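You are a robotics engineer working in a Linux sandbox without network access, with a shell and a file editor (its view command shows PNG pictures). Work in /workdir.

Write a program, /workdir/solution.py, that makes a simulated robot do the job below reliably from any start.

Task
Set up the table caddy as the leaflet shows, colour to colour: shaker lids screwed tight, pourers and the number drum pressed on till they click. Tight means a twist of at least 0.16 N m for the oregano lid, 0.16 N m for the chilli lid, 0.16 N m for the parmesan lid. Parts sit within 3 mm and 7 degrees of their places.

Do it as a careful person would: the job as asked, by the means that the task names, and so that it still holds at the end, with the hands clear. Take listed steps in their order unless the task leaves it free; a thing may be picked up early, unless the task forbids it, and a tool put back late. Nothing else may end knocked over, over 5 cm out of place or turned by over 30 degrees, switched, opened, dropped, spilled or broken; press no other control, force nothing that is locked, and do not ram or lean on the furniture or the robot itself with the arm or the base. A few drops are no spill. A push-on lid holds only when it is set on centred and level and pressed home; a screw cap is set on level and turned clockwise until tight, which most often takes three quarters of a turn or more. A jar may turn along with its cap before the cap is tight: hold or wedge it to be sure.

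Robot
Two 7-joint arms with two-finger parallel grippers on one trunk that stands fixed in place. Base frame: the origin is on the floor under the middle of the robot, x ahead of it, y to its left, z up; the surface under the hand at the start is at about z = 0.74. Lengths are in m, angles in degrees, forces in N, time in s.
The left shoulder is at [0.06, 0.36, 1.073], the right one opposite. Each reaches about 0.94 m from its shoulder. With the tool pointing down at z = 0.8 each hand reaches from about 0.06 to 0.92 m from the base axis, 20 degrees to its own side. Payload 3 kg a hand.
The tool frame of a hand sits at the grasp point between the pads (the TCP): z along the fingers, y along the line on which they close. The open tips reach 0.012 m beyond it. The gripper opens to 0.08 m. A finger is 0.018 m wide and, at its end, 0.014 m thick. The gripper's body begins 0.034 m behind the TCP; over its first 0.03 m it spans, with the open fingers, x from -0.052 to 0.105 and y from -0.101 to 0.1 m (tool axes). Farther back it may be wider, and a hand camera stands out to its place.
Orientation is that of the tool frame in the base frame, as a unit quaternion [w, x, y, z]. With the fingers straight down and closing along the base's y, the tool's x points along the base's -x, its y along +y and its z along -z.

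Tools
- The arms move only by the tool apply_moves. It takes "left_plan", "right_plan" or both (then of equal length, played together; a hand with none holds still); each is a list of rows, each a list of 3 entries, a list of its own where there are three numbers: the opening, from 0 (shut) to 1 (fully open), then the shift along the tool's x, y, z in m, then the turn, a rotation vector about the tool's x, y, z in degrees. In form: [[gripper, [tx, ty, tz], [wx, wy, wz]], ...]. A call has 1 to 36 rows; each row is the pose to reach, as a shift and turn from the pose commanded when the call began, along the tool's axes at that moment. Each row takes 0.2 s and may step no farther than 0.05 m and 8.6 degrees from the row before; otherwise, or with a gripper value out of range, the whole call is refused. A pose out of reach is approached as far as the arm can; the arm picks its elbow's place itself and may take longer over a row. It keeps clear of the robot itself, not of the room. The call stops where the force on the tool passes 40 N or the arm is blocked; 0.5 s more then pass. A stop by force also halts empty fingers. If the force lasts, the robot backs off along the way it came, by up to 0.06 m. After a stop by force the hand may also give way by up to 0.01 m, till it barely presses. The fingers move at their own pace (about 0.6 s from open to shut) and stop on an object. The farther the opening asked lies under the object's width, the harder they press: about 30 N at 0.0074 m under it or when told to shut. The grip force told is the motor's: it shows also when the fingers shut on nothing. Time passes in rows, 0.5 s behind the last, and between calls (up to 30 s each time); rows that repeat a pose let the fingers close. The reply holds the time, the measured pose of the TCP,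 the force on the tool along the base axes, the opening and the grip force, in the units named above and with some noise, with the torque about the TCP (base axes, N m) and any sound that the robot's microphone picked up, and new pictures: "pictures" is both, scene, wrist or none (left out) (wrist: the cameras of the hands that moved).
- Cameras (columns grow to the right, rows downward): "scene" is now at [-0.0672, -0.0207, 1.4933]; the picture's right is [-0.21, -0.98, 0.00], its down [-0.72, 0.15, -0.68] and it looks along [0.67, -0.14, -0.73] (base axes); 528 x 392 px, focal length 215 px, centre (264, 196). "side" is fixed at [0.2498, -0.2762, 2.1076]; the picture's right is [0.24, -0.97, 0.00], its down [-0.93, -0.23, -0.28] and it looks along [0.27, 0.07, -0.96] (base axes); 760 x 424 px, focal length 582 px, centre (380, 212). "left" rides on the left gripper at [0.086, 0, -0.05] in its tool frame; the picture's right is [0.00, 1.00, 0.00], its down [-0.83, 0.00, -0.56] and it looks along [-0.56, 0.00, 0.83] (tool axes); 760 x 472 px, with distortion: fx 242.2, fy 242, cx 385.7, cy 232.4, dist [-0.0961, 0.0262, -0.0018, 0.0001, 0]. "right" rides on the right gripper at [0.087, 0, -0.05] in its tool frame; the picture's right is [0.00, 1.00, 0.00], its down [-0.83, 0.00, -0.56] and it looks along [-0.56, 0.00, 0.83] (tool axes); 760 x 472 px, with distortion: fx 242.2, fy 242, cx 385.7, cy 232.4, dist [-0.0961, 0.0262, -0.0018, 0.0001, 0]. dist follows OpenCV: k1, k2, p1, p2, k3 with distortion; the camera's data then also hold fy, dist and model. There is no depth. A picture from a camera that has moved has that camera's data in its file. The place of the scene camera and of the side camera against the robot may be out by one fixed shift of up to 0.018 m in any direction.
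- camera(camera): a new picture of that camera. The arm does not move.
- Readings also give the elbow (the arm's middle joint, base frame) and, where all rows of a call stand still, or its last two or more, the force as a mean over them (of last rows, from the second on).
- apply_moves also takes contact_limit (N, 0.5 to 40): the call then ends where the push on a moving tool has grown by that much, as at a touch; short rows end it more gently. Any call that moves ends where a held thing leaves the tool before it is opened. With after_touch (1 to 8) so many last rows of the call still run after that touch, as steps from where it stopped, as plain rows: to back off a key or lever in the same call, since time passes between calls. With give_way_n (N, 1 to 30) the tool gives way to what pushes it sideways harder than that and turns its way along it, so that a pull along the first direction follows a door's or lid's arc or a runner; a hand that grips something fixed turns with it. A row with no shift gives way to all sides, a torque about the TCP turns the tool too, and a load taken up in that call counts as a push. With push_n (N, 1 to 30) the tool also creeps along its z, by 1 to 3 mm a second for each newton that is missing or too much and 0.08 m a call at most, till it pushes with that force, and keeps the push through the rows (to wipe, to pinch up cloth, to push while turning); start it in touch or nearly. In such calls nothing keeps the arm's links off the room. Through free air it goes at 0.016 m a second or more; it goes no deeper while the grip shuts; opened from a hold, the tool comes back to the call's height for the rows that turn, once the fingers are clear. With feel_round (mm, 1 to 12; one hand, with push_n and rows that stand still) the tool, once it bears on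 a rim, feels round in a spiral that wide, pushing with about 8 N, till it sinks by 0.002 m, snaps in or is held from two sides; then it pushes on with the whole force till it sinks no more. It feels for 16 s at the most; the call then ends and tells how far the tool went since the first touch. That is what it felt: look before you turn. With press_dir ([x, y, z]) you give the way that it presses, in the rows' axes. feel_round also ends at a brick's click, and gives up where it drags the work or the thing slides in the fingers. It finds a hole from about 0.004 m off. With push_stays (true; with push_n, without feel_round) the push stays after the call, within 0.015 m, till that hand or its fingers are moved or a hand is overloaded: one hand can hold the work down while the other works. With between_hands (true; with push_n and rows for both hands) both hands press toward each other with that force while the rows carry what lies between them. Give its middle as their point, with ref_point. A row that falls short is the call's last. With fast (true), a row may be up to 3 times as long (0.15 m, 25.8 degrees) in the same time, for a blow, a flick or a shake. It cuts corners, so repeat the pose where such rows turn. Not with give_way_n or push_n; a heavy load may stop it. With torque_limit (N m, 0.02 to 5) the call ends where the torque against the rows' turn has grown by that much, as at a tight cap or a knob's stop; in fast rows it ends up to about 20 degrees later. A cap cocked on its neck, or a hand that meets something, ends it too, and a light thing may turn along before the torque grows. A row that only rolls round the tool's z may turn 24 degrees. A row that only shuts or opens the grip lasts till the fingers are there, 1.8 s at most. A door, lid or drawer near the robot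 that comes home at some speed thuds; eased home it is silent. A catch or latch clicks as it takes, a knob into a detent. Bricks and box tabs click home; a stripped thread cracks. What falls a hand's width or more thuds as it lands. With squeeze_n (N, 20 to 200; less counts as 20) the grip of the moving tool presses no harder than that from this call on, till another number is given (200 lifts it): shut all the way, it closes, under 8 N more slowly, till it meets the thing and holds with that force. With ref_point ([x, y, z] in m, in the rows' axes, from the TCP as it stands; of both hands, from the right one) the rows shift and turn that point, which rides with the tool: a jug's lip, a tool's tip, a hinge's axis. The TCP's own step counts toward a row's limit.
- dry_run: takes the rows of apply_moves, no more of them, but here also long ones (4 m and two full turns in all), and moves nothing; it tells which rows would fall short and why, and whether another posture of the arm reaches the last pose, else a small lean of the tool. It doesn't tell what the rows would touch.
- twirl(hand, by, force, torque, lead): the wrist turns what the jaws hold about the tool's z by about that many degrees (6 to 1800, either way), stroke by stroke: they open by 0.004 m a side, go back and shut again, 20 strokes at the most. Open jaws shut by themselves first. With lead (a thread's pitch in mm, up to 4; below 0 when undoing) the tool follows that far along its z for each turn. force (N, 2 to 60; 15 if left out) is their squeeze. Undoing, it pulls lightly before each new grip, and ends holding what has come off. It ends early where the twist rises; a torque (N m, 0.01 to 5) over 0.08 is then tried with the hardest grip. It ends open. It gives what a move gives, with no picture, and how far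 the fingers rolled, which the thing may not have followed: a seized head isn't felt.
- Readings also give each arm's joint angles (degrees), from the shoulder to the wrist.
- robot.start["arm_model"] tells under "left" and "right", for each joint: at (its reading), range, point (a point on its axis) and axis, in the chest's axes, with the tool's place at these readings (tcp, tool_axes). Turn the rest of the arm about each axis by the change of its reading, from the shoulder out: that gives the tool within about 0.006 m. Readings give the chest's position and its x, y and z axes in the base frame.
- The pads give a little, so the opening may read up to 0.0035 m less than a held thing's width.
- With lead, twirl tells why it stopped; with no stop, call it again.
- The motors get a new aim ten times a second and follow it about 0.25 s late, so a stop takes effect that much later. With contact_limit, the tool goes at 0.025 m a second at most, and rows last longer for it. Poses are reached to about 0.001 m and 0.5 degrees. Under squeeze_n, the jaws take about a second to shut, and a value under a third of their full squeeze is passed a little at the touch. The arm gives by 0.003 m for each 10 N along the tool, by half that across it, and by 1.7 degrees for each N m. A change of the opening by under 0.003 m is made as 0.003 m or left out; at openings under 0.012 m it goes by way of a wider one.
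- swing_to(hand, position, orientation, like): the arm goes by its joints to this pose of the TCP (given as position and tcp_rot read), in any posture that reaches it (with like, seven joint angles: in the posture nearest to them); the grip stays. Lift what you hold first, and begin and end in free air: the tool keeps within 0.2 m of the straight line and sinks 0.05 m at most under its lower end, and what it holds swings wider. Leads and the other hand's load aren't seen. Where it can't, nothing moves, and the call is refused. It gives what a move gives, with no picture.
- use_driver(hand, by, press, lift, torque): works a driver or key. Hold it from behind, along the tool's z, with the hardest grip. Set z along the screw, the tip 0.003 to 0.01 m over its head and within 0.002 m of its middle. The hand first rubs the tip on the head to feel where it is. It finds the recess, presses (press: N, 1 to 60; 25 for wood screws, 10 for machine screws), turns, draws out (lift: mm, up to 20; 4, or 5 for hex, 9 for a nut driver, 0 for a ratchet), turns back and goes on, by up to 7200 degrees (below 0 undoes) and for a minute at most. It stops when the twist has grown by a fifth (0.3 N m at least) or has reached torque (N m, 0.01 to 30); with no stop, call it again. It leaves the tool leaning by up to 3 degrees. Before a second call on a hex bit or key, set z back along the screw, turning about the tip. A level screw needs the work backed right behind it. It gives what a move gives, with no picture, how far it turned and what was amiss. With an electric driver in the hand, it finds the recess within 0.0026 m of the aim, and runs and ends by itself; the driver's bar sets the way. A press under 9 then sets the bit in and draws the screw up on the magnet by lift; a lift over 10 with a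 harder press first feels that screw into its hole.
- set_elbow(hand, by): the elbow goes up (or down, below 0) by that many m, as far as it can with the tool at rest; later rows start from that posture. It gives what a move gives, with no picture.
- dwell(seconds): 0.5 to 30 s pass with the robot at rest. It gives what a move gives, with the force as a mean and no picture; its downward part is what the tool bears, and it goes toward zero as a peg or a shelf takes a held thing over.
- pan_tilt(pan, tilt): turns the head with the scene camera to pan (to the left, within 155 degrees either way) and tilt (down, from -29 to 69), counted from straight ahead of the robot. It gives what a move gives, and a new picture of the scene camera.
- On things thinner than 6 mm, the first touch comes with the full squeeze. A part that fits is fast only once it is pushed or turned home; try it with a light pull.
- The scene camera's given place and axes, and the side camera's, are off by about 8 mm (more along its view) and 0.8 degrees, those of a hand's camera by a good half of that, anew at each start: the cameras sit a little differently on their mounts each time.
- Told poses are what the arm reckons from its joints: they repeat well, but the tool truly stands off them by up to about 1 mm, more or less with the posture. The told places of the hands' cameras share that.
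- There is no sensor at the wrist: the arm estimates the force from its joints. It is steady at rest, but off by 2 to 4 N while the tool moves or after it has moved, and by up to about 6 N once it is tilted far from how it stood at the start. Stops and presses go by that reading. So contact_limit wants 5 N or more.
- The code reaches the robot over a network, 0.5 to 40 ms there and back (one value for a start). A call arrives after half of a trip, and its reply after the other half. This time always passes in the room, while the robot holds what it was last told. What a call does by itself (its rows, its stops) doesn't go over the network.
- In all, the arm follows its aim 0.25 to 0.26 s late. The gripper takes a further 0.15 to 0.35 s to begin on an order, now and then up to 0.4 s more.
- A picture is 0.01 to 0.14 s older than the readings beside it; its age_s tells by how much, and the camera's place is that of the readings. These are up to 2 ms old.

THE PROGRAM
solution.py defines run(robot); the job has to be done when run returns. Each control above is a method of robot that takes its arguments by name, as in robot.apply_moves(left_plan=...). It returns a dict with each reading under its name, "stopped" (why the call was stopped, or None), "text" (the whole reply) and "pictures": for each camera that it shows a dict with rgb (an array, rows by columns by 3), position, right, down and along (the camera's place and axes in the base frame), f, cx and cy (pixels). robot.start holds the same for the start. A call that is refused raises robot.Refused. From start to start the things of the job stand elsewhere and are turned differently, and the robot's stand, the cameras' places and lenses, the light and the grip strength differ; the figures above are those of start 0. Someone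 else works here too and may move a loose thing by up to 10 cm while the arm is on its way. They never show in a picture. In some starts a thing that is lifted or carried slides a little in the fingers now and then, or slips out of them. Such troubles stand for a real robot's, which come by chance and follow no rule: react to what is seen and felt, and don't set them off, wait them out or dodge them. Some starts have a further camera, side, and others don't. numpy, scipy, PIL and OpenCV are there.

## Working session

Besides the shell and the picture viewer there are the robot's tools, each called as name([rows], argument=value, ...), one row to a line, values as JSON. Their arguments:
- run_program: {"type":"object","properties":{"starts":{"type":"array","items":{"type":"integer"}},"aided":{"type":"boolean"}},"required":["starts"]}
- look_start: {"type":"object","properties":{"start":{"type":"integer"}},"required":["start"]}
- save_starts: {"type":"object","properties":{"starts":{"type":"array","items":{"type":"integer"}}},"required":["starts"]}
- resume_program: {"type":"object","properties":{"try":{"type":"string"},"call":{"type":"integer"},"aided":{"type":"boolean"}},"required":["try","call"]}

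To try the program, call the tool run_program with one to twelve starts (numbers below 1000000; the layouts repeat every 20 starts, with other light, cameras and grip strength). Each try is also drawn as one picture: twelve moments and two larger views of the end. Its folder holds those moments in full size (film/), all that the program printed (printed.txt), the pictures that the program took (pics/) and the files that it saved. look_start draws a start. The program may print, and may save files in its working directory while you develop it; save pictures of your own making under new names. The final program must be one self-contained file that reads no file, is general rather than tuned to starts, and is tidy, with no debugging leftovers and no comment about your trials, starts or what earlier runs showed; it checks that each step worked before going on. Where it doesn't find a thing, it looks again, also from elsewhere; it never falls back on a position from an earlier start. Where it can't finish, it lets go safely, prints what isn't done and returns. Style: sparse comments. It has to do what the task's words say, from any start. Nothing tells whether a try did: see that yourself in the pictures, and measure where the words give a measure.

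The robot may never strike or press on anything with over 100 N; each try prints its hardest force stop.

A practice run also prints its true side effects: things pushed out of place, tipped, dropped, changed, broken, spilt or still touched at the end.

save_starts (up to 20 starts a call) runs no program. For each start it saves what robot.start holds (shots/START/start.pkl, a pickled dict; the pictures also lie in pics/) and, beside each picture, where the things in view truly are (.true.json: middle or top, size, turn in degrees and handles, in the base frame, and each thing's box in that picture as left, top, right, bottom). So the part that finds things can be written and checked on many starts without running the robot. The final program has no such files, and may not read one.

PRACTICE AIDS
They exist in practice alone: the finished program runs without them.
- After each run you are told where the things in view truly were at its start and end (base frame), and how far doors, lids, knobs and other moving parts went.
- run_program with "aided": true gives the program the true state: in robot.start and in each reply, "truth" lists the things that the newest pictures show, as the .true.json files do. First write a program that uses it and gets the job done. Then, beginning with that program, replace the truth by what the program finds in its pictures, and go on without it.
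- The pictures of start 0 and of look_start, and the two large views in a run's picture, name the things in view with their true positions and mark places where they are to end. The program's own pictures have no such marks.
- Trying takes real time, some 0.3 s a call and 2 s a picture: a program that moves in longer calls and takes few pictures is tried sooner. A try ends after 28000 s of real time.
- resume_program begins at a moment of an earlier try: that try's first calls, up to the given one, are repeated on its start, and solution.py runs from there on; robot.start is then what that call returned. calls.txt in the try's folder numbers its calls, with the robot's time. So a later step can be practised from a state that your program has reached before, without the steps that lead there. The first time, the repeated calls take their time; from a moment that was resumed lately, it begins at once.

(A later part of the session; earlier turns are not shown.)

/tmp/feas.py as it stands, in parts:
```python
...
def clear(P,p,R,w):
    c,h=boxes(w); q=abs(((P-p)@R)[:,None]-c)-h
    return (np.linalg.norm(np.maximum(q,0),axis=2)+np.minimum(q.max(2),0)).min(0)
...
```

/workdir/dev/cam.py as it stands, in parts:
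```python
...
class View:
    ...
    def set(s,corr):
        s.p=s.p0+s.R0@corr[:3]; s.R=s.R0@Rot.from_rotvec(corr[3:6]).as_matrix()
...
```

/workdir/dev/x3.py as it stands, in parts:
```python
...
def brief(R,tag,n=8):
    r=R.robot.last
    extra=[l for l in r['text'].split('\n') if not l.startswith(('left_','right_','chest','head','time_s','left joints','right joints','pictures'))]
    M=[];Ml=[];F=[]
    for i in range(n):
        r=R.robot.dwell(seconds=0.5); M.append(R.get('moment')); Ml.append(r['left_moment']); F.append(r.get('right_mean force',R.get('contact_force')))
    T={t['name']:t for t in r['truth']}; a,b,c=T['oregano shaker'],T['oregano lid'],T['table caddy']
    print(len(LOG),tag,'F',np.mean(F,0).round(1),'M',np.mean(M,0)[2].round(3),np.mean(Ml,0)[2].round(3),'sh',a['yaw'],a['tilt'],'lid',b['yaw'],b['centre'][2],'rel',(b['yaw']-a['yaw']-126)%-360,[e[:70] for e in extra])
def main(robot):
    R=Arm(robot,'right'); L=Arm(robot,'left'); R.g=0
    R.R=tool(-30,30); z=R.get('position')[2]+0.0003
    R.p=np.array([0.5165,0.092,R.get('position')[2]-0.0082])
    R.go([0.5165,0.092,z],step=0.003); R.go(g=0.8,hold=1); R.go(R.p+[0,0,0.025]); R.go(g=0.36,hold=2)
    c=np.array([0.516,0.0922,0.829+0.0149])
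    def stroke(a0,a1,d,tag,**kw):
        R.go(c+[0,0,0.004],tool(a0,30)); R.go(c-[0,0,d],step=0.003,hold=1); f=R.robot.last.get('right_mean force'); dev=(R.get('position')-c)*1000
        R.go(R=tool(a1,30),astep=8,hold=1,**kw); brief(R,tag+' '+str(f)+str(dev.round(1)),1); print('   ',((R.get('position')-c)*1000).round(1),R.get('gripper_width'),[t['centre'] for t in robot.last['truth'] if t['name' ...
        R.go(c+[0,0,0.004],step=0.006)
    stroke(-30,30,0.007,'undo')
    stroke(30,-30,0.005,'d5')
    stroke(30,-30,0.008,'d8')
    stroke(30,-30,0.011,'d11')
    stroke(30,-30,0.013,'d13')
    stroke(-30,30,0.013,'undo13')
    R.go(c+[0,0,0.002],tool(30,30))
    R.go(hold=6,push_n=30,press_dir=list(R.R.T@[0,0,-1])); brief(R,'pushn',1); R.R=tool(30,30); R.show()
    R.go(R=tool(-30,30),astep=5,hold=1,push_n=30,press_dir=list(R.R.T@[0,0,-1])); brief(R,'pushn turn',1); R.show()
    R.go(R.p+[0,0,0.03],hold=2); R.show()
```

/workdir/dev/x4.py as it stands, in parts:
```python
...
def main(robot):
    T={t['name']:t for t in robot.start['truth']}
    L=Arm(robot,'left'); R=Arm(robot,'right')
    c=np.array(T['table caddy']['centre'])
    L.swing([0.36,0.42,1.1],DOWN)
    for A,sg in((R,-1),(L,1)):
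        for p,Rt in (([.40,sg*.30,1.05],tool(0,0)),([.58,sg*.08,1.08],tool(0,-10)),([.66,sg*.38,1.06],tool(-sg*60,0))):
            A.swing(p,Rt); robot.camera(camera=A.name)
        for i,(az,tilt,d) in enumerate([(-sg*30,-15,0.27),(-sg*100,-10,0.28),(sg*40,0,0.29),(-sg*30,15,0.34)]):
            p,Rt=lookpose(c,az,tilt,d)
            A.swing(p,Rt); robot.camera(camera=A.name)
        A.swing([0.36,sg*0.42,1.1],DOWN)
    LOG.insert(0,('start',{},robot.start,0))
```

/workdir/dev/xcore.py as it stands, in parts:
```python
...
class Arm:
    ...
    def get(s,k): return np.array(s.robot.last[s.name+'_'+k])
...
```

View /workdir/v/a.png

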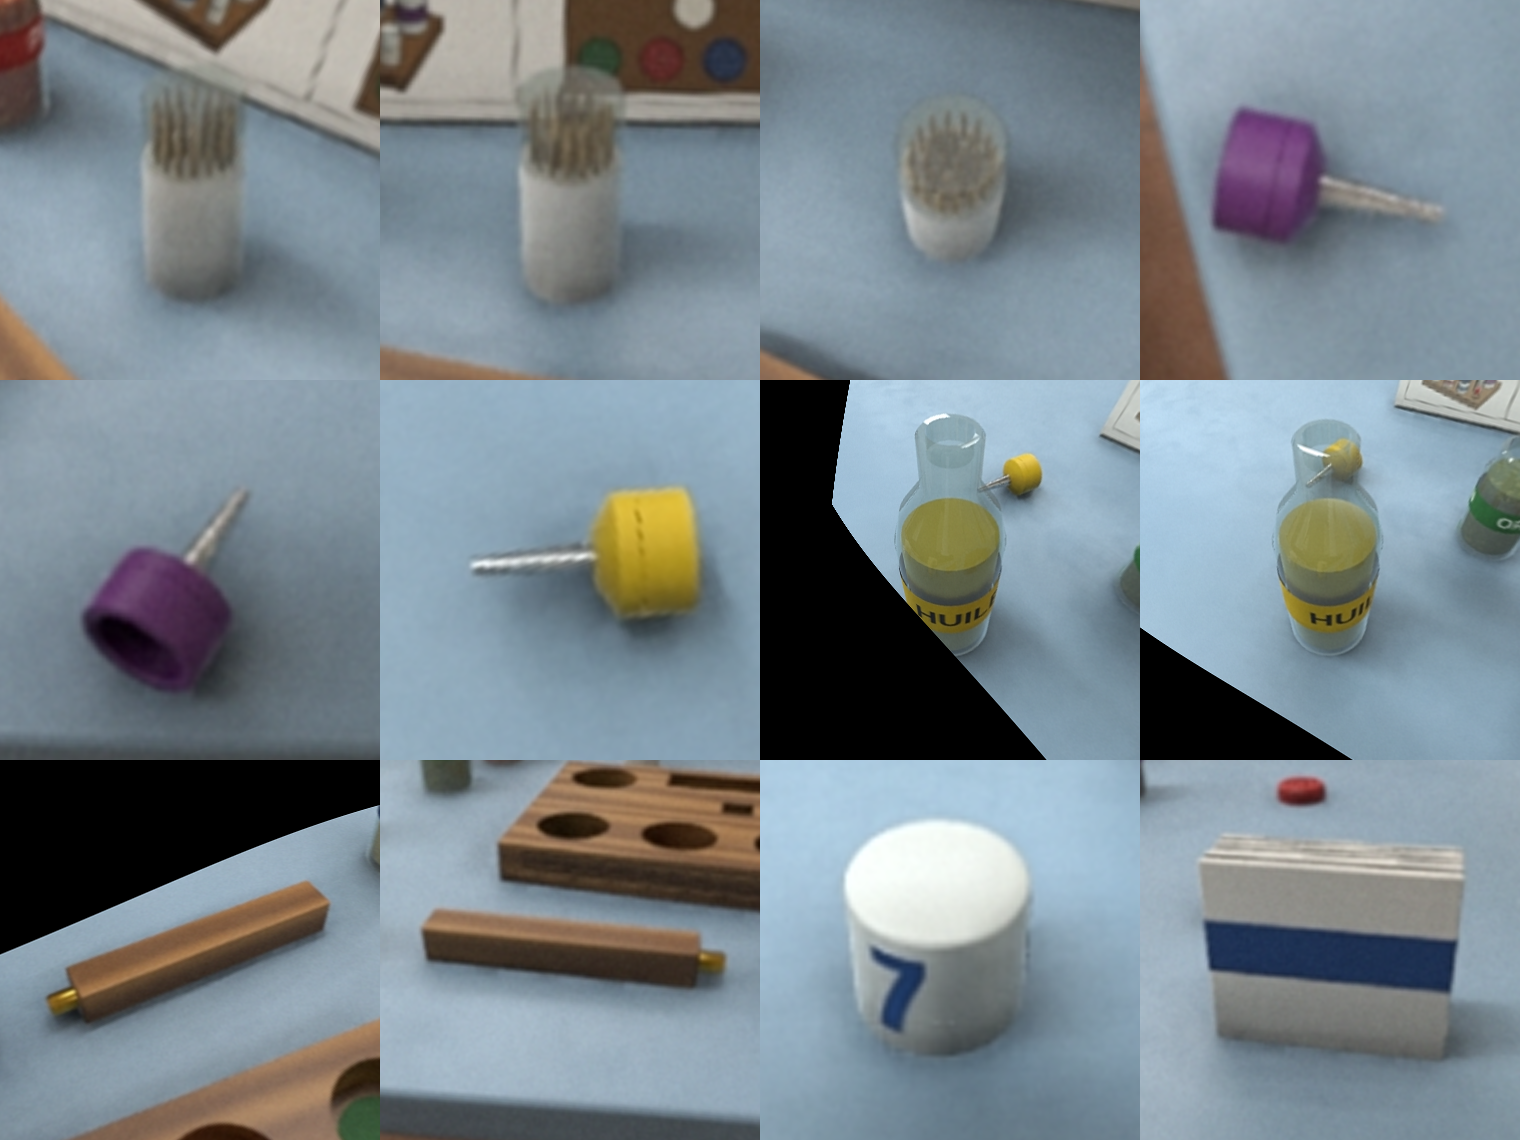

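save_starts(starts=[20,21,22,23,24,25,26,27,28,29,30,31,32,33,34,35,36,37,38,39])

```text
shots/20: start.pkl, pics/000_scene.true.json, pics/000_right.true.json, pics/000_left.true.json, pics/000_side.true.json
shots/21: start.pkl, pics/000_scene.true.json, pics/000_right.true.json, pics/000_left.true.json, pics/000_side.true.json
shots/22: start.pkl, pics/000_scene.true.json, pics/000_right.true.json, pics/000_left.true.json, pics/000_side.true.json
shots/23: start.pkl, pics/000_scene.true.json, pics/000_right.true.json, pics/000_left.true.json, pics/000_side.true.json
shots/24: start.pkl, pics/000_scene.true.json, pics/000_right.true.json, pics/000_left.true.json, pics/000_side.true.json
shots/25: start.pkl, pics/000_scene.true.json, pics/000_right.true.json, pics/000_left.true.json, pics/000_side.true.json
shots/26: start.pkl, pics/000_scene.true.json, pics/000_right.true.json, pics/000_left.true.json, pics/000_side.true.json
shots/27: start.pkl, pics/000_scene.true.json, pics/000_right.true.json, pics/000_left.true.json, pics/000_side.true.json
shots/28: start.pkl, pics/000_scene.true.json, pics/000_right.true.json, pics/000_left.true.json, pics/000_side.true.json
shots/29: start.pkl, pics/000_scene.true.json, pics/000_right.true.json, pics/000_left.true.json, pics/000_side.true.json
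shots/30: start.pkl, pics/000_scene.true.json, pics/000_right.true.json, pics/000_left.true.json, pics/000_side.true.json
shots/31: start.pkl, pics/000_scene.true.json, pics/000_right.true.json, pics/000_left.true.json, pics/000_side.true.json
shots/32: start.pkl, pics/000_scene.true.json, pics/000_right.true.json, pics/000_left.true.json, pics/000_side.true.json
shots/33: start.pkl, pics/000_scene.true.json, pics/000_right.true.json, pics/000_left.true.json, pics/000_side.true.json
shots/34: start.pkl, pics/000_scene.true.json, pics/000_right.true.json, pics/000_left.true.json, pics/000_side.true.json
shots/35: start.pkl, pics/000_scene.true.json, pics/000_right.true.json, pics/000_left.true.json, pics/000_side.true.json
shots/36: start.pkl, pics/000_scene.true.json, pics/000_right.true.json, pics/000_left.true.json, pics/000_side.true.json
shots/37: start.pkl, pics/000_scene.true.json, pics/000_right.true.json, pics/000_left.true.json, pics/000_side.true.json
shots/38: start.pkl, pics/000_scene.true.json, pics/000_right.true.json, pics/000_left.true.json, pics/000_side.true.json
shots/39: start.pkl, pics/000_scene.true.json, pics/000_right.true.json, pics/000_left.true.json, pics/000_side.true.json
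```

```bash
cd /workdir; python3 - <<'E'
import pickle,numpy as np,cv2,json,glob
ims=[]
for s in range(20,40):
    st=pickle.load(open(f'/workdir/shots/{s}/start.pkl','rb'))
    for h in('left','right'): ims.append(cv2.resize(st['pictures'][h]['rgb'],None,fx=.25,fy=.25,interpolation=cv2.INTER_AREA))
    T=[{},{}]
    for k,ss in enumerate((s,s-20)):
        for f in glob.glob(f'shots/{ss}/pics/*.true.json'):
            for t in json.load(open(f))['things']: T[k][t['name']]=t
    print(s,max(np.abs(np.array(T[0][n]['centre'])-T[1][n]['centre']).max() for n in T[0] if n in T[1]).round(3),end='; ')
cv2.imwrite('/workdir/v/a.png',np.vstack([np.hstack(ims[i:i+8]) for i in range(0,40,8)])[...,::-1])
E
```

```text
20 0.001; 21 0.0; 22 0.0; 23 0.0; 24 0.001; 25 0.0; 26 0.001; 27 0.0; 28 0.0; 29 0.0; 30 0.0; 31 0.0; 32 0.0; 33 0.0; 34 0.001; 35 0.0; 36 0.0; 37 0.0; 38 0.0; 39 0.0; 
```

View /workdir/v/a.png

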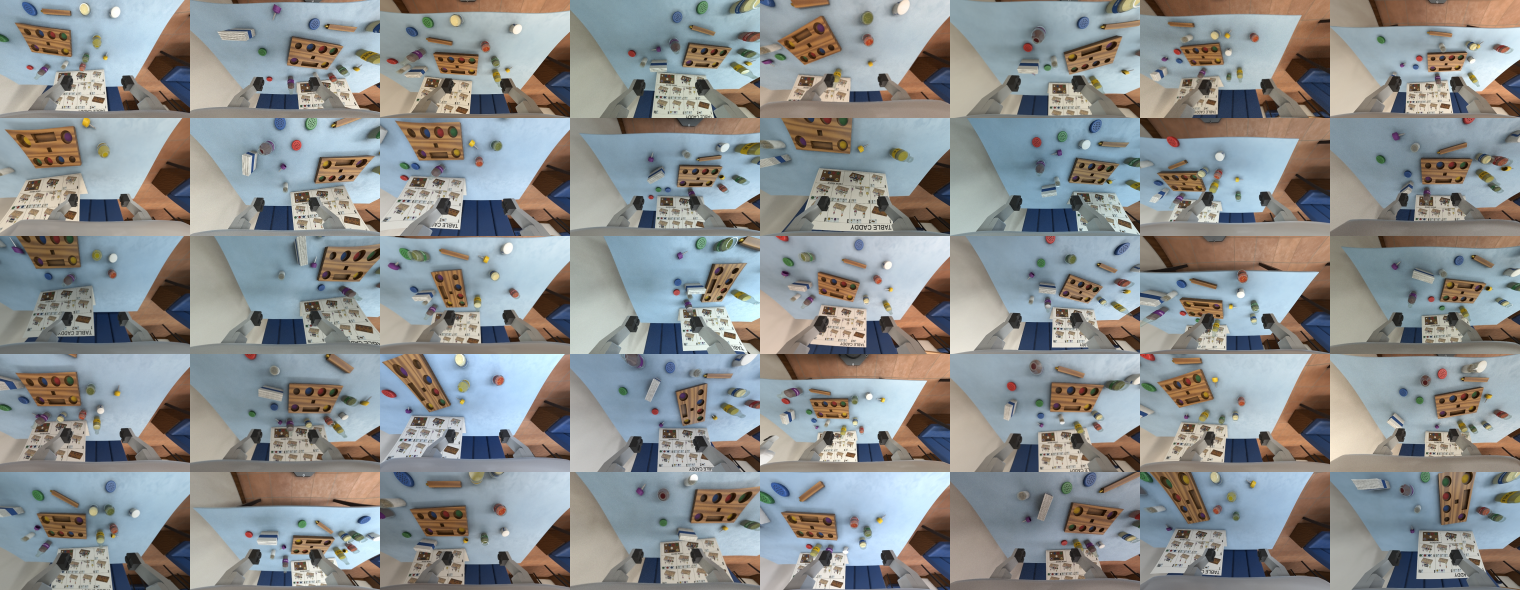

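```bash
cd /workdir; mkdir -p src; cat > src/p1.py <<'E'
"""Sets up the table caddy in the leaflet's order, guided by the wrist cameras."""
from collections import namedtuple

import cv2
import numpy as np
from scipy.ndimage import gaussian_filter, gaussian_filter1d, maximum_filter
from scipy.spatial.transform import Rotation

cv2.setNumThreads(1)
RANDOM = np.random.default_rng(0)

TABLE = 0.74
DECK, WELL_FLOOR = 0.026, 0.008
WELLS = {
    "oil cruet": (-0.098, 0.048, 0, 0, 0.02465),
    "vinegar cruet": (0.098, 0.048, 0, 0, 0.02465),
    "napkin bundle": (0, 0.056, 0.05144, 0.01644, 0),
    "number post": (0, 0.006, 0.0103, 0.0103, 0),
    "oregano shaker": (-0.098, -0.048, 0, 0, 0.02267),
    "chilli shaker": (-0.033, -0.048, 0, 0, 0.02267),
    "parmesan shaker": (0.033, -0.048, 0, 0, 0.02267),
    "toothpick dispenser": (0.098, -0.048, 0, 0, 0.01668),
}
COLOURS = {"oil": "yellow", "vinegar": "purple", "oregano": "green", "chilli": "red", "parmesan": "blue"}


# ---------------------------------------------------------------- geometry

def frame(position=(0, 0, 0), rotation=(0, 0, 0)):
    """Poses (4 x 4) from positions and rotation vectors in degrees."""
    position, rotation = np.broadcast_arrays(np.asarray(position, float), np.asarray(rotation, float))
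    pose = np.zeros(position.shape[:-1] + (4, 4))
    turns = Rotation.from_rotvec(rotation.reshape(-1, 3).copy(), degrees=True)
    pose[..., :3, :3] = turns.as_matrix().reshape(position.shape + (3,))
    pose[..., :3, 3] = position
    pose[..., 3, 3] = 1
    return pose


def up(height):
    return frame(np.multiply.outer(height, (0, 0, 1)))


def spin(degrees):
    return frame(rotation=np.multiply.outer(degrees, (0, 0, 1)))


def pitch(degrees):
    return frame(rotation=np.multiply.outer(degrees, (0, 1, 0)))


def tool(heading, lean):
    """Fingers down, then tipped forward by lean (the camera sinks) and turned to heading."""
    return spin(heading) @ pitch(180 - np.asarray(lean))


inverse = np.linalg.inv


def carry(pose, points):
    return points @ np.swapaxes(pose[..., :3, :3], -1, -2) + pose[..., None, :3, 3]


def steps_of(pose):
    """The shift and the rotation vector in degrees of one pose."""
    return np.r_[pose[:3, 3], Rotation.from_matrix(pose[:3, :3]).as_rotvec(degrees=True)]


def unit(vectors):
    return vectors / (np.linalg.norm(vectors, axis=-1, keepdims=True) + 1e-12)


def tilt_of(pose):
    return np.degrees(np.arccos(np.clip(pose[..., 2, 2], -1, 1)))


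def ramp(value, low, high):
    return np.clip((value - low) / (high - low), 0, 1)


def contour(a, b, r, spacing):
    """Points and outward normals round a circle of radius r or a rectangle of half sides a, b."""
    if r:
        angles = np.linspace(0, 2 * np.pi, max(8, round(2 * np.pi * r / spacing)), endpoint=False)
        normals = np.stack([np.cos(angles), np.sin(angles), 0 * angles], 1)
        return r * normals, normals
    points, normals = [], []
    for normal, offset, half in (((1, 0), a, b), ((0, 1), b, a), ((-1, 0), a, b), ((0, -1), b, a)):
        count = max(2, round(2 * half / spacing))
        for along in (np.arange(count) + 0.5 - count / 2) * 2 * half / count:
            points.append((normal[0] * offset - normal[1] * along, normal[1] * offset + normal[0] * along, 0))
            normals.append((*normal, 0))
    return np.array(points), np.array(normals, float)


def box_points(low, high, spacing):
    axes = [np.linspace(a, b, 2 + int((b - a) / spacing)) for a, b in zip(low, high)]
    grid = np.stack(np.meshgrid(*axes), -1).reshape(-1, 3)
    return grid[(np.isclose(grid, low) | np.isclose(grid, high)).any(1)]


class Solid(namedtuple("Solid", "low high r a b side ends", defaults=(0, 0, 0, None, None))):
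    """A cylinder (r) or a box (half sides a, b) on a body's z axis, with the tints of its faces."""

    def gap(self, points):
        x, y = abs(points[..., 0]) - self.a, abs(points[..., 1]) - self.b
        flat = np.hypot(np.maximum(x, 0), np.maximum(y, 0)) + np.minimum(np.maximum(x, y), 0) - self.r
        tall = np.maximum(self.low - points[..., 2], points[..., 2] - self.high)
        return np.hypot(np.maximum(flat, 0), np.maximum(tall, 0)) + np.minimum(np.maximum(flat, tall), 0)

    def corners(self):
        if self.r:
            rim = contour(0, 0, self.r, self.r / 2)[0]
        else:
            rim = np.array([(x, y, 0) for x in (-self.a, self.a) for y in (-self.b, self.b)])
        return np.vstack([rim + (0, 0, self.low), rim + (0, 0, self.high)])

    def marks(self, spacing):
        """Sample points of the tinted faces as (tint, points, normals)."""
        rim, normals = contour(self.a, self.b, self.r, spacing)
        if self.side:
            count = max(2, round((self.high - self.low) / spacing))
            for z in self.low + (np.arange(count) + 0.5) * (self.high - self.low) / count:
                yield self.side, rim + (0, 0, z), normals
        if self.ends:
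            face = np.vstack([0.85 * rim, 0.45 * rim[::2]])
            for z, way in ((self.low, -1), (self.high, 1)):
                yield self.ends, face + (0, 0, z), np.tile((0, 0, way), (len(face), 1))

    def outline(self, eye):
        """Borders of the tinted region as seen from eye, as (points, tangents, outward directions)."""
        rim, normals = contour(self.a, self.b, self.r, 0.002)
        tangents = np.cross((0, 0, 1), normals)
        facing = (unit(eye - rim - (0, 0, self.high)) * normals).sum(1)
        for z, way in ((self.low, -1), (self.high, 1)):
            if self.ends and (eye[2] - z) * way > 0:
                shown = facing < 0
                yield rim[shown] + (0, 0, z), tangents[shown], normals[shown]
            else:
                shown = facing > 0.05
                yield rim[shown] + (0, 0, z), tangents[shown], np.tile((0, 0, way), (shown.sum(), 1))
        if self.r:
            half = np.arccos(min(1, self.r / np.hypot(*eye[:2])))
            angles = np.arctan2(eye[1], eye[0]) + np.array([-half, half] if half else [])
            flanks = [(self.r * n, n) for n in np.stack([np.cos(angles), np.sin(angles), 0 * angles], 1)]
        else:
            flanks = []
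            for x, y in ((1, 1), (1, -1), (-1, 1), (-1, -1)):
                sees_x, sees_y = eye[0] * x > self.a, eye[1] * y > self.b
                if sees_x != sees_y:
                    flanks.append((np.array([x * self.a, y * self.b, 0]), (0, y, 0) if sees_x else (x, 0, 0)))
        heights = np.arange(self.low + 0.001, self.high, 0.002)[:, None] * (0, 0, 1)
        for foot, normal in flanks:
            yield foot + heights, np.tile((0, 0, 1), (len(heights), 1)), np.tile(normal, (len(heights), 1))


class Body:
    """A thing on the table. Its frame sits in the middle of its base, with z along its axis."""

    def __init__(self, name, solids, turns=0, lying=False):
        self.name, self.kind = name, name.split()[-1]
        self.solids, self.turns, self.lying = solids, turns, lying
        self.pose, self.placed = None, False
        self.corners = np.vstack([solid.corners() for solid in solids])
        self.height = self.corners[:, 2].max()
        self.radius = np.hypot(*self.corners[:, :2].T).max()
        self.key = next(solid for solid in solids if solid.side not in (None, "filled"))

    def stance(self, lying):
        """The pose at rest on the table, centred on the origin."""
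        if not lying:
            return up(TABLE)
        roll = spin(90) if self.key.a > self.key.b else np.eye(4)
        rest = pitch(90) @ roll @ up(-(self.key.low + self.key.high) / 2)
        return up(TABLE - carry(rest, self.corners)[:, 2].min()) @ rest

    def centre(self):
        return carry(self.pose, up(self.height / 2)[:3, 3])[0]

    def gap(self, points):
        local = carry(inverse(self.pose).astype(points.dtype), points)
        return np.min([solid.gap(local) for solid in self.solids], 0)

    def marks(self):
        spacing = max(0.007, self.radius / 8, self.height / 12)
        return [mark for solid in self.solids for mark in solid.marks(spacing)]

    def surround(self, pose):
        """Marks of the bare table just round the body."""
        corners = carry(pose, self.corners)
        angles = np.radians(np.arange(0, 360, 15))
        ways = np.stack([np.cos(angles), np.sin(angles)], 1)
        ring = cv2.convexHull((corners[:, None, :2] + 0.007 * ways).reshape(-1, 2).astype(np.float32))[:, 0]
        ring = np.vstack([ring, ring[:1]])
        run = np.r_[0, np.linalg.norm(np.diff(ring, axis=0), axis=1).cumsum()]
        stops = np.linspace(0, run[-1], 32, endpoint=False)
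        points = np.stack([np.interp(stops, run, ring[:, 0]), np.interp(stops, run, ring[:, 1]), 0 * stops + TABLE], 1)
        outward = unit(np.cross(np.roll(points, -1, 0) - np.roll(points, 1, 0), (0, 0, 1)))
        normals = unit(outward * min(0.04, corners[:, 2].max() - TABLE) + (0, 0, 0.007))
        return "table", carry(inverse(pose), points), normals @ pose[:3, :3]

    def outline(self, eye):
        for solid in self.solids:
            if solid.side == self.key.side:
                for piece in solid.outline(eye):
                    yield (solid.side, *piece)


class Caddy(Body):
    def __init__(self):
        super().__init__("table caddy", [Solid(0, DECK, a=0.135, b=0.084, side="wood")], turns=1)
        self.empty = set(WELLS)

    def marks(self):
        grid = np.stack(np.meshgrid(np.linspace(-0.129, 0.129, 13), np.linspace(-0.079, 0.079, 9), [DECK]), -1)
        grid = grid.reshape(-1, 3)
        marks = []
        for name, (x, y, a, b, r) in WELLS.items():
            grid = grid[Solid(0, 1, r, a, b).gap(grid - (x, y, 0)) > 0.002]
            colour = COLOURS.get(name.split()[0])
            if colour and len(self.empty) == len(WELLS):
                marks.append((colour, contour(0, 0, 0.009, 1)[0] + (x, y, WELL_FLOOR)))
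        return [(tint, points, np.tile((0, 0, 1), (len(points), 1))) for tint, points in [("wood", grid)] + marks]

    def outline(self, eye):
        rim, normals = contour(self.key.a, self.key.b, 0, 0.004)
        far = ((eye - rim) * normals).sum(1) < 0
        yield "wood", rim[far] + (0, 0, DECK), np.cross((0, 0, 1), normals[far]), normals[far]
        for name in sorted(self.empty):
            x, y, a, b, r = WELLS[name]
            rim, normals = contour(a, b, r, 0.003)
            yield "light", rim + (x, y, DECK), np.cross((0, 0, 1), normals), -normals


class Leaflet(Body):
    """The tent card, with its printed face toward -y."""

    def __init__(self):
        slabs = [Solid(z, z + 0.0265, a=0.21, b=0.0965 * (1 - z / 0.265), side="white")
                 for z in np.arange(10) * 0.0265]
        super().__init__("leaflet", slabs, turns=1)

    def marks(self):
        x, part = np.meshgrid(np.linspace(-0.203, 0.203, 15), (0.02, 0.1, 0.25, 0.45, 0.7, 0.97))
        points = np.stack([x, -0.0965 * (1 - part), 0.265 * part], -1).reshape(-1, 3)
        return [("white", points, np.tile((0, -0.94, 0.34), (len(points), 1)))]


def make_parts():
    """The parts in the order in which they are looked for: tall and coloured ones first."""
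    parts = []
    for fill in ("oil", "vinegar"):
        parts.append(Body(fill + " cruet", [
            Solid(0, 0.03, 0.024, side="filled"), Solid(0.03, 0.06, 0.0243, side=COLOURS[fill]),
            Solid(0.06, 0.08, 0.024, side="filled"), Solid(0.08, 0.095, 0.024),
            Solid(0.095, 0.108, 0.019), Solid(0.108, 0.13, 0.011)]))
    for fill in ("oregano", "chilli", "parmesan"):
        parts.append(Body(fill + " shaker", [
            Solid(0, 0.028, 0.022, side="filled"), Solid(0.028, 0.046, 0.0223, side=COLOURS[fill]),
            Solid(0.046, 0.064, 0.022), Solid(0.064, 0.076, 0.019)]))
    parts.append(Body("napkin bundle", [
        Solid(0, 0.036, a=0.05, b=0.015, side="white"), Solid(0.036, 0.06, a=0.05, b=0.015, side="blue"),
        Solid(0.06, 0.085, a=0.05, b=0.015, side="white", ends="white")], turns=2))
    parts[-1].key = parts[-1].solids[1]
    for fill in ("oregano", "chilli", "parmesan"):
        parts.append(Body(fill + " lid", [Solid(0, 0.016, 0.0225, side=COLOURS[fill], ends=COLOURS[fill])]))
    for fill in ("oil", "vinegar"):
        parts.append(Body(fill + " pourer", [
            Solid(0, 0.019, 0.015, side=COLOURS[fill], ends=COLOURS[fill]), Solid(0.019, 0.024, 0.009),
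            Solid(0.024, 0.052, 0.001, side="filled")], lying=True))
    parts.append(Body("number post", [
        Solid(0, 0.13, a=0.01, b=0.01, side="wood", ends="wood"), Solid(0.13, 0.142, 0.004, side="yellow")],
        turns=4, lying=True))
    parts.append(Body("number drum", [Solid(0, 0.04, 0.021, side="white", ends="white")]))
    parts.append(Body("toothpick dispenser", [
        Solid(0, 0.048, 0.016, side="white"), Solid(0.048, 0.064, 0.013, side="filled"), Solid(0.048, 0.072, 0.016)]))
    return {part.name: part for part in parts}


def finger_pieces(opening, spacing):
    pieces = []
    for side in (1, -1):
        for low, high in (((-0.009, 0, -0.008), (0.009, 0.014, 0.012)), ((-0.0105, 0.002, -0.034), (0.0105, 0.026, -0.012))):
            pieces.append((box_points(low, high, spacing) + (0, opening / 2, 0)) * (1, side, 1))
    return pieces


PALM = [box_points(low, high, 0.014) for low, high in (
    ((-0.019, -0.102, -0.05), (0.019, 0.1, -0.034)), ((-0.024, -0.103, -0.105), (0.024, 0.1, -0.05)))]
HAND = np.vstack(PALM + [
    box_points((-0.052, -0.017, -0.085), (-0.028, 0.017, -0.048), 0.014),
    carry(frame((0.087, 0, -0.05), (0, -34, 0)), box_points((-0.0125,) * 3, (0.0125,) * 3, 0.014)),
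    np.linspace((0.02, 0, -0.08), (0.08, 0, -0.052), 8),
    box_points((-0.045, -0.045, -0.16), (0.045, 0.085, -0.115), 0.025)])
E
cat > src/p2.py <<'E'


# ---------------------------------------------------------------- vision

TABLE_COLOUR = np.array([0.87, 1, 1.11])
HUES = {"red": (2, 12, 0.3), "wood": (28, 11, 0.25), "yellow": (50, 9, 0.35),
        "green": (135, 35, 0.18), "blue": (219, 14, 0.33), "purple": (292, 28, 0.25)}
TINTS = [*HUES, "white", "table", "filled", "light"]


def classify(rgb, balance):
    """How well each colour fits each tint, from 0 to 1."""
    even = (rgb * balance + 4).astype(np.float32)
    hue, colourful, _ = np.moveaxis(cv2.cvtColor(even.reshape(1, -1, 3), cv2.COLOR_RGB2HSV).reshape(even.shape), -1, 0)
    fit = {name: ramp(abs((hue - middle + 180) % 360 - 180), width * 1.3, width * 0.7) * ramp(colourful, least, least + 0.15)
           for name, (middle, width, least) in HUES.items()}
    cool = np.log(even[..., 2] / even[..., 0])
    level = ramp(abs(np.log(even[..., 1] ** 2 / even[..., 0] / even[..., 2]) - 0.03), 0.2, 0.1)
    burnt = ramp(rgb.max(-1), 244, 252) * ramp(colourful, 0.35, 0.25)
    table = ramp(cool, 0.09, 0.19) * ramp(cool, 0.5, 0.4) * level
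    white = ramp(cool, 0.19, 0.09) * ramp(cool, -0.4, -0.25) * level
    fit["table"] = np.maximum(table, 0.6 * burnt)
    fit["white"] = white * (1 - burnt) + np.minimum(white + 0.1, 0.5) * burnt
    fit["filled"] = (1 - table) * (1 - 0.5 * burnt)
    fit["light"] = np.log(even[..., 0]) / np.log(300)
    return np.stack([fit[name] for name in TINTS])


class Camera:
    """A wrist camera: its lens, its mount on the hand and its colour cast."""

    def __init__(self, picture, hand):
        self.focal = np.array([picture["f"], picture.get("fy", picture["f"])], np.float32)
        self.middle = np.array([picture["cx"], picture["cy"]], np.float32)
        self.bend = np.array(picture.get("dist", np.zeros(5)), np.float32)
        self.mount = inverse(hand) @ self.told(picture)
        self.told_mount = self.mount.copy()
        self.balance = self.palette = None

    @staticmethod
    def told(picture):
        axes = Rotation.from_matrix(np.array([picture["right"], picture["down"], picture["along"]]).T)
        return frame(picture["position"], axes.as_rotvec(degrees=True))

    def pixels(self, local):
        depth = np.maximum(local[..., 2], 0.1 * abs(local[..., :2]).max(-1) + 1e-6)
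        x, y = local[..., 0] / depth, local[..., 1] / depth
        k1, k2, p1, p2, k3 = self.bend
        r = np.minimum(x * x + y * y, 6)
        gain = 1 + r * (k1 + r * (k2 + r * k3))
        bent = [x * gain + 2 * p1 * x * y + p2 * (r + 2 * x * x), y * gain + p1 * (r + 2 * y * y) + 2 * p2 * x * y]
        return np.stack(bent, -1) * self.focal + self.middle

    def balance_on_table(self, views):
        grid = np.stack(np.meshgrid(np.arange(0.45, 0.8, 0.005), np.arange(-0.45, 0.4, 0.005), [TABLE]), -1)
        colours = []
        for view in views:
            row, column, inside = view.lookup(grid.reshape(-1, 3))
            colours.append(view.rgb[row[inside], column[inside]])
        colours = np.vstack(colours).astype(float)
        colours = colours[(colours.max(1) < 245) & (colours[:, 1] > 60) & (colours[:, 2] > 0.9 * colours[:, 0])]
        self.balance = TABLE_COLOUR / np.median(colours / colours[:, 1:2], 0)
        cube = np.stack(np.meshgrid(*[np.arange(64) * 4 + 1.5] * 3, indexing="ij"), -1).reshape(-1, 3)
        self.palette = (255 * classify(cube, self.balance)).astype(np.uint8)


class View:
    """One wrist picture, with the pose and the opening of the hand that took it."""

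    def __init__(self, camera, picture, position, opening):
        self.camera, self.opening, self.rgb = camera, opening, np.ascontiguousarray(picture["rgb"])
        self.hand = camera.told(picture) @ inverse(camera.told_mount)
        self.hand[:3, 3] = position
        coarse = (cv2.GaussianBlur(self.rgb, (3, 3), 0.7) >> 2).astype(np.int32)
        self.shades = coarse[..., 0] << 12 | coarse[..., 1] << 6 | coarse[..., 2]
        self.clear = np.ones(self.shades.shape, np.uint8)

    @property
    def pose(self):
        return self.hand @ self.camera.mount

    def project(self, points):
        return self.camera.pixels(carry(inverse(self.pose).astype(points.dtype), points))

    def lookup(self, points):
        """Row and column of each point, and whether it is in plain sight."""
        pixels = np.rint(self.project(points)).astype(np.int32)
        row, column = (np.clip(pixels[..., 1 - k], 0, self.shades.shape[k] - 1) for k in (0, 1))
        return row, column, (row == pixels[..., 1]) & (column == pixels[..., 0]) & (self.clear[row, column] > 0)

    def tint(self, points, tints):
        row, column, seen = self.lookup(points)
        return self.camera.palette[tints, self.shades[row, column]] / np.float32(255), seen

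    def hide(self, bodies):
        """Masks out the hand and the given bodies."""
        self.clear[:] = 0
        self.clear[4:-4, 4:-4] = 1
        front = PALM[0][PALM[0][:, 2] > -0.035]
        fingers = finger_pieces(self.opening, 0.01)
        pieces = [fingers[0], fingers[2], np.vstack(fingers[:2])[-len(fingers[1]):], fingers[3]]
        pieces += [np.vstack([part, part * (1, 1, 2)]) for part in (front[abs(front[:, 1] - y) < 0.03] for y in np.arange(-0.08, 0.09, 0.04))]
        outlines = [self.project(carry(self.hand, piece)) for piece in pieces]
        for body in bodies:
            local = carry(inverse(self.pose) @ body.pose, body.corners)
            if local[:, 2].max() > 0.02:
                outlines.append(self.camera.pixels(local[local[:, 2] > 0]))
        for outline in outlines:
            hull = cv2.convexHull(np.rint(outline).astype(np.int32))
            cv2.fillConvexPoly(self.clear, hull, 0)
            cv2.polylines(self.clear, [hull], True, 0, 5)


class Matcher:
    """Rates poses of a body by how well the pictures show its tints there."""

    def __init__(self, body, views, rest=None):
        marks = body.marks() + ([body.surround(rest)] if rest is not None else [])
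        self.body, self.views = body, views
        self.tints = np.concatenate([[TINTS.index(tint)] * len(points) for tint, points, _ in marks])
        self.points, self.normals = (np.vstack([mark[k] for mark in marks]).astype(np.float32) for k in (1, 2))
        groups = (self.tints[:, None] == np.unique(self.tints)).astype(np.float32)
        self.groups = groups / groups.sum(0)

    def rate(self, poses):
        """Scores from 0 to 1, and how much of the body is in sight."""
        poses = poses.astype(np.float32)
        points = carry(poses, self.points)
        normals = self.normals @ np.swapaxes(poses[:, :3, :3], 1, 2)
        agree = shown = 0
        for view in self.views:
            ray = view.pose[:3, 3].astype(np.float32) - points
            distance = np.sqrt((ray * ray).sum(-1))
            value, seen = view.tint(points, self.tints)
            weight = seen * np.maximum((ray * normals).sum(-1) / distance - 0.1, 0) * np.minimum(0.3 / distance, 1.5) ** 2
            agree, shown = agree + (weight * value) @ self.groups, shown + weight @ self.groups
        fits = (agree + 0.4 * 0.015) / (shown + 0.015)
        return np.exp(np.log(fits + 0.01).mean(1)), shown.mean(1)

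    def search(self, pose, spread, rounds=4, count=150):
        """Cross-entropy search over shifts on the table and turns about the vertical."""
        pivot = frame(carry(pose, up((self.body.key.low + self.body.key.high) / 2)[:3, 3])[0] * (1, 1, 0))
        middle, spread = np.zeros(6), np.array([spread[0], spread[0], 0, 0, 0, spread[1]])
        for _ in range(rounds):
            tries = np.vstack([middle, middle + spread * RANDOM.standard_normal((count, 6))])
            poses = pivot @ frame(tries[:, :3], tries[:, 3:]) @ inverse(pivot) @ pose
            scores = self.rate(poses)[0]
            best = np.argsort(-scores)[:count // 12]
            middle, spread = tries[best[0]], 0.2 * spread + 0.7 * tries[best].std(0)
        return scores[best[0]], poses[best[0]]


def blobs(body, views, lying, centre, reach):
    """Places on the table where the pictures show the body's main tint, the strongest first."""
    key = body.key
    height = carry(body.stance(lying), up((key.low + key.high) / 2)[:3, 3])[0, 2]
    xs, ys = (np.arange(c - r, c + r, 0.005) for c, r in zip(centre, reach))
    grid = np.stack(np.meshgrid(xs, ys, [height], indexing="ij"), -1)[:, :, 0].astype(np.float32)
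    agree = shown = 0
    for view in views:
        value, seen = view.tint(grid, TINTS.index(key.side))
        weight = seen / ((grid - view.pose[:3, 3]) ** 2).sum(-1)
        agree, shown = agree + weight * value, shown + weight
    size = max(2, body.radius / 0.01)
    strength = gaussian_filter(agree / (shown + 2), size)
    peaks = np.argwhere((strength == maximum_filter(strength, 7)) & (strength > 0.06))
    return [grid[i, j, :2] for i, j in sorted(peaks, key=lambda peak: -strength[tuple(peak)])]


def find(body, views, others, lying, centre=(0.6, -0.05), reach=(0.45, 0.7)):
    """The best pose at rest on the table within reach of centre, and its score."""
    for view in views:
        view.hide(others)
    rest = body.stance(lying)
    headings = np.arange(0, 180 if body.turns == 2 else 360, 10) if lying or body.turns else np.zeros(1)
    spread = max(0.012, body.radius / 4)
    spots = [spot for spot in blobs(body, views, lying, centre, reach)
             if all(other.gap(np.r_[spot, TABLE + 0.008][None])[0] > 0.005 for other in others)]
    found = [(0, None)]
    for spot in spots[:6]:
        near = sorted(views, key=lambda view: np.linalg.norm(view.pose[:3, 3] - np.r_[spot, TABLE])
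                      + 0.2 * (not view.lookup(np.r_[spot, TABLE + 0.03][None])[2][0]))
        matcher = Matcher(body, near[:6], rest)
        shifts = spread * RANDOM.standard_normal((len(headings), 400 // len(headings) + 5, 3)) * (1, 1, 0)
        poses = frame(np.r_[spot, 0] + shifts) @ spin(headings)[:, None] @ rest
        scores = matcher.rate(poses.reshape(-1, 4, 4))[0].reshape(poses.shape[:2])
        if scores.max() < max(0.25, 0.6 * max(score for score, _ in found)):
            continue
        best = scores.max(1)
        tops = np.flatnonzero(best == maximum_filter(best, 9, mode="wrap"))
        for k in sorted(tops, key=lambda k: -best[k])[:3]:
            found.append(matcher.search(poses[k, scores[k].argmax()], (spread / 2, 10 * (len(headings) > 1)), count=80))
    return max(found, key=lambda item: item[0])


def trace(body, pose, view, reach):
    """Finds the body's outline within reach pixels: model points, edge pixels and edge normals."""
    pieces = list(body.outline(carry(inverse(pose), view.pose[:3, 3])[0]))
    tints = np.concatenate([np.full(len(piece[1]), TINTS.index(piece[0])) for piece in pieces])
    points, tangents, outward = (np.vstack([piece[k] for piece in pieces]) for k in (1, 2, 3))
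    pixels, ahead, beyond = (view.project(carry(pose, points + 1e-4 * way)) for way in (0, tangents, outward))
    along = unit(ahead - pixels)
    across = along[:, ::-1] * (1, -1)
    across *= np.sign(((beyond - pixels) * across).sum(1))[:, None]
    seen = view.lookup(carry(pose, points))[2]
    if not seen.any():
        return points[seen], pixels[seen], across[seen], 0
    tints, points, pixels, along, across = (item[seen] for item in (tints, points, pixels, along, across))

    offsets = np.arange(-reach - 4, reach + 4.1, 0.5)
    line = pixels[:, None] + offsets[:, None] * across[:, None]
    colours = sum(cv2.remap(view.rgb, (line + k * along[:, None]).astype(np.float32), None, cv2.INTER_LINEAR,
                            borderMode=cv2.BORDER_REPLICATE).astype(np.float32) for k in (-1, 0, 1)) / 3
    index = np.arange(len(points))
    fall = -gaussian_filter1d(classify(colours, view.camera.balance)[tints, index], 2, axis=1, order=1)
    fall /= np.where(tints == TINTS.index("light"), 0.002, 0.05)[:, None]
    rough = (np.minimum(fall, 3 + fall / 10) * (1 - 0.4 * (offsets / (reach + 4)) ** 2))[:, 8:-8].argmax(1) + 8

    # The colour change itself places the edge more exactly than the tint does.
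    change = colours[index, rough + 5] - colours[index, rough - 5]
    slope = gaussian_filter1d((colours * unit(change)[:, None]).sum(2), 1.6, axis=1, order=1)
    window = rough[:, None] + np.arange(-4, 5)
    peak = window[index, slope[index[:, None], window].argmax(1)]
    left, top, right = (slope[index, peak + k] for k in (-1, 0, 1))
    offset = offsets[peak] + 0.25 * (left - right) / np.minimum(left - 2 * top + right, -1e-6)
    good = (fall[index, rough] > 1) & (top >= np.maximum(left, right)) & (top > 1) & (abs(offset) < reach)
    return points[good], (pixels + offset[:, None] * across)[good], across[good], len(points)


Fit = namedtuple("Fit", "pose edges share spread")


def align(body, pose, views, sigma, pivot=None, reaches=(6, 3, 2), mount=None):
    """Fits a pose to the edges in the views. sigma: how far it may be off, along and about pivot's axes.

    With mount, the same six figures for the camera's place on the hand, which is then corrected too.
    """
    pivot = frame(pose[:3, 3]) if pivot is None else pivot
    camera, first_mount = views[0].camera, views[0].camera.mount
    sigma = np.r_[sigma, np.zeros(6) if mount is None else mount]
    free = np.flatnonzero(sigma)

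    def placed(state):
        step = np.zeros(12)
        step[free] = state * sigma[free]
        if mount is not None:
            camera.mount = first_mount @ frame(step[6:9], step[9:])
        return pivot @ frame(step[:3], step[3:6]) @ inverse(pivot) @ pose

    def misses(state):
        now = placed(state)
        return np.concatenate([((view.project(carry(now, points)) - pixels) * across).sum(1)
                               for view, (points, pixels, across, _) in zip(views, edges)])

    state = np.zeros(len(free))
    for reach in reaches:
        now = placed(state)
        edges = [trace(body, now, view, reach) for view in views]
        miss = misses(state)
        slopes = np.stack([(misses(state + 1e-3 * way) - miss) / 1e-3 for way in np.eye(len(free))], 1)
        step = np.zeros(len(free))
        for scale in np.geomspace(reach, max(0.4, reach / 6), 6):
            # Neighbouring edge points share their errors, so each counts for little.
            weight = 1 / (1 + ((miss + slopes @ step) / scale) ** 2) ** 2
            normal = slopes.T @ (weight[:, None] * slopes) + np.eye(len(free))
            step = -np.linalg.solve(normal, slopes.T @ (weight * miss) + state)
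        state = state + step
    close = int((abs(misses(state)) < 1).sum())
    spread = np.zeros(12)
    spread[free] = np.sqrt(np.diag(inverse(normal))) * sigma[free]
    return Fit(placed(state), close, close / max(1, sum(edge[3] for edge in edges)), spread[:6])
E
cat > dev/tv.py <<'E'
import os; os.environ['OPENBLAS_NUM_THREADS']='1'
import sys,pickle,time,json,glob
exec(open('/workdir/src/p1.py').read()+open('/workdir/src/p2.py').read())
np.set_printoptions(precision=2,suppress=True,linewidth=200)
def qpose(r,h):
    q=r[h+'_tcp_rot']; return frame(r[h+'_position'],Rotation.from_quat([*q[1:],q[0]]).as_rotvec(degrees=True))
def load12(s):
    L=pickle.load(open(f'/workdir/runs/012_start{s}/log.pkl','rb'))
    st=pickle.load(open(f'/workdir/shots/{s}/start.pkl','rb')) if L[0][0]!='start' else L[0][2]
    cams={h:Camera(st['pictures'][h],qpose(st,h)) for h in('left','right')}
    V={h:[] for h in cams}; last=st; T={}
    for n,kw,r,dt in L:
        if n=='camera': h=kw['camera']; V[h].append(View(cams[h],r['pictures'][h],last[h+'_position'],last[h+'_gripper_width']))
        else: last=r
        for t in r.get('truth',[]): T[t['name']]=t
    for h in cams: cams[h].balance_on_table(V[h][:3])
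    return cams,V,T
def tpose(t,body):
    c=np.array(t['centre'])
    if t['tilt']>80: R=spin(t['yaw'])@pitch(90)
    else: R=spin(t['yaw'])
    return frame(c)@R@up(-body.height/2)
def draw(view,bodies,mask=True,reach=3):
    im=view.rgb.copy()
    if mask: im[view.clear==0]//=2
    for b in bodies:
        for piece in b.outline(carry(inverse(b.pose),view.pose[:3,3])[0]):
            for u in view.project(carry(b.pose,piece[1])):
                if abs(u).max()<2000: cv2.circle(im,(int(round(u[0])),int(round(u[1]))),0,(255,255,0))
    return im
def sheet(ims,name,cols=2):
    ims=list(ims)
    while len(ims)%cols: ims.append(np.zeros_like(ims[0]))
    cv2.imwrite(name,np.vstack([np.hstack(ims[i:i+cols]) for i in range(0,len(ims),cols)])[...,::-1])
E
cat > /tmp/t1.py <<'E'
exec(open('/workdir/dev/tv.py').read())
for s in (1,2,3,4,6,8,9,11,13,18,19):
    cams,V,T=load12(s); t0=time.time()
    c=Caddy(); views=V['left'][:3]+V['right'][:3]
    sc,c.pose=find(c,views,[],False); t1=time.time()
    out=f"{s} score {sc:.2f} err {(steps_of(inverse(tpose(T[c.name],c))@c.pose)*[1e3,1e3,1e3,1,1,1])[[0,1,5]]}"
    for h in cams:
        for v in V[h]: v.hide([])
        f=align(c,c.pose,V[h][3:],(.01,.01,.001,0,0,3),reaches=(14,10,6,3,2),mount=(.006,)*3+(.6,)*3)
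        out+=f"\n   {h} {f.edges} {f.share:.2f} {(steps_of(inverse(tpose(T[c.name],c))@f.pose)*[1e3,1e3,1e3,1,1,1])[[0,1,2,5]]} {steps_of(inverse(cams[h].told_mount)@cams[h].mount)*[1e3,1e3,1e3,1,1,1]} {f.spread[:3]*1e3}"
    print(out,'%.1f %.1f'%(t1-t0,time.time()-t1))
E
python3 /tmp/t1.py
```

```text
1 score 0.75 err [ 4.11  2.1  -0.77]
   left 2294 0.98 [-0.5  -0.35 -0.96 -0.45] [ 3.07 -2.38 -3.64 -0.29 -0.12  0.71] [0.06 0.06 0.28]
   right 2203 0.96 [-0.03  0.35 -0.26 -0.01] [  0.51   1.39 -12.19   0.31   0.49  -0.58] [0.06 0.06 0.29] 0.4 0.3
2 score 0.79 err [-2.35 -0.14  0.37]
   left 2257 0.98 [-0.74 -0.1   0.46  0.38] [  1.75  -3.85 -11.34  -0.07   0.12  -0.2 ] [0.06 0.06 0.27]
   right 2255 0.98 [ 0.45  0.15 -0.63  0.38] [-1.85  1.95 -2.07 -0.32  0.38 -0.27] [0.05 0.06 0.29] 0.4 0.3
3 score 0.74 err [-0.32 -1.6  -0.97]
   left 1955 0.85 [-0.31  0.52 -1.58  0.3 ] [ 1.65 -0.95 -1.08 -0.19  0.03 -0.31] [0.06 0.07 0.31]
   right 2257 0.97 [0.23 0.66 0.06 0.37] [-6.43  4.35 -1.06 -0.29  0.33 -0.61] [0.06 0.06 0.28] 0.4 0.3
4 score 0.80 err [ 3.98  0.43 -0.44]
   left 2195 0.96 [-1.64  1.09 -1.02 -0.55] [ 0.19 -3.96 -4.2  -0.56 -0.95  0.75] [0.06 0.07 0.36]
   right 2299 0.98 [-0.07  0.46 -0.64 -0.17] [-1.28 -0.61  3.94 -0.01  0.18  0.43] [0.05 0.06 0.27] 0.2 0.3
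6 score 0.78 err [-1.84  1.76  1.35]
   left 2287 0.98 [-1.6   0.04 -0.75  0.27] [ 0.59 -1.71  6.53 -0.04 -0.35 -0.41] [0.07 0.07 0.31]
   right 2200 0.96 [-1.08  0.53  0.23  0.6 ] [-2.04 -4.44 -0.98 -0.2   0.28 -0.12] [0.06 0.06 0.29] 0.4 0.3
8 score 0.75 err [ 1.92  2.16 -0.32]
   left 2305 0.99 [-0.26 -0.16  0.21 -0.23] [ 1.52  0.34 -6.62  0.09  0.33  0.68] [0.06 0.06 0.28]
   right 2265 0.97 [-0.11 -0.43 -0.31  0.15] [ 0.6  -2.97  4.37 -0.22 -0.28 -0.16] [0.06 0.06 0.29] 0.4 0.3
9 score 0.70 err [-1.63  2.95 -0.33]
   left 2183 0.98 [-0.36 -0.1  -0.49  0.41] [ 4.27 -0.49 -0.47 -0.2   0.12 -0.26] [0.06 0.06 0.28]
   right 2121 0.95 [-0.97 -0.2   0.45  0.47] [-1.39 -0.28 -7.74  0.16  0.46 -0.2 ] [0.07 0.07 0.31] 0.3 0.3
11 score 0.62 err [-1.49 -2.33  1.01]
   left 2309 0.99 [ 0.11 -0.2  -0.63 -0.03] [  2.35   0.4  -12.13   0.03   0.21   0.14] [0.06 0.06 0.27]
   right 2218 0.97 [ 0.27  0.01 -0.45  0.18] [-0.5  -6.68  0.    0.14 -0.21  0.33] [0.06 0.06 0.29] 0.4 0.3
13 score 0.75 err [ 0.21  2.11 -0.11]
   left 2223 0.99 [ 1.85  1.52 -1.26 -0.82] [ 2.12 -3.06  3.43 -0.46 -0.17  0.63] [0.06 0.07 0.29]
   right 2227 0.97 [ 0.24  0.22 -0.37 -0.32] [-3.63  0.17  4.38 -0.06  0.26  0.21] [0.06 0.06 0.26] 0.4 0.3
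18 score 0.81 err [-2.27  1.01  0.47]
   left 2315 0.99 [-0.18 -0.15 -0.48  0.39] [-4.19  1.27  2.14  0.08  0.31  0.04] [0.06 0.06 0.28]
   right 2258 0.98 [-0.51 -0.05 -1.07  0.04] [ 3.75  2.61 11.34  0.25 -0.17  0.07] [0.05 0.06 0.26] 0.4 0.3
19 score 0.81 err [1.26 0.05 0.34]
   left 2217 0.98 [ 0.57  0.22 -0.18  0.26] [ 1.98  3.48 -5.34  0.02  0.24  0.33] [0.06 0.07 0.3 ]
   right 2188 0.99 [ 0.24 -0.29  0.44  0.85] [-2.8   1.09 -3.1  -0.02  0.29 -0.49] [0.06 0.06 0.28] 0.3 0.3
```

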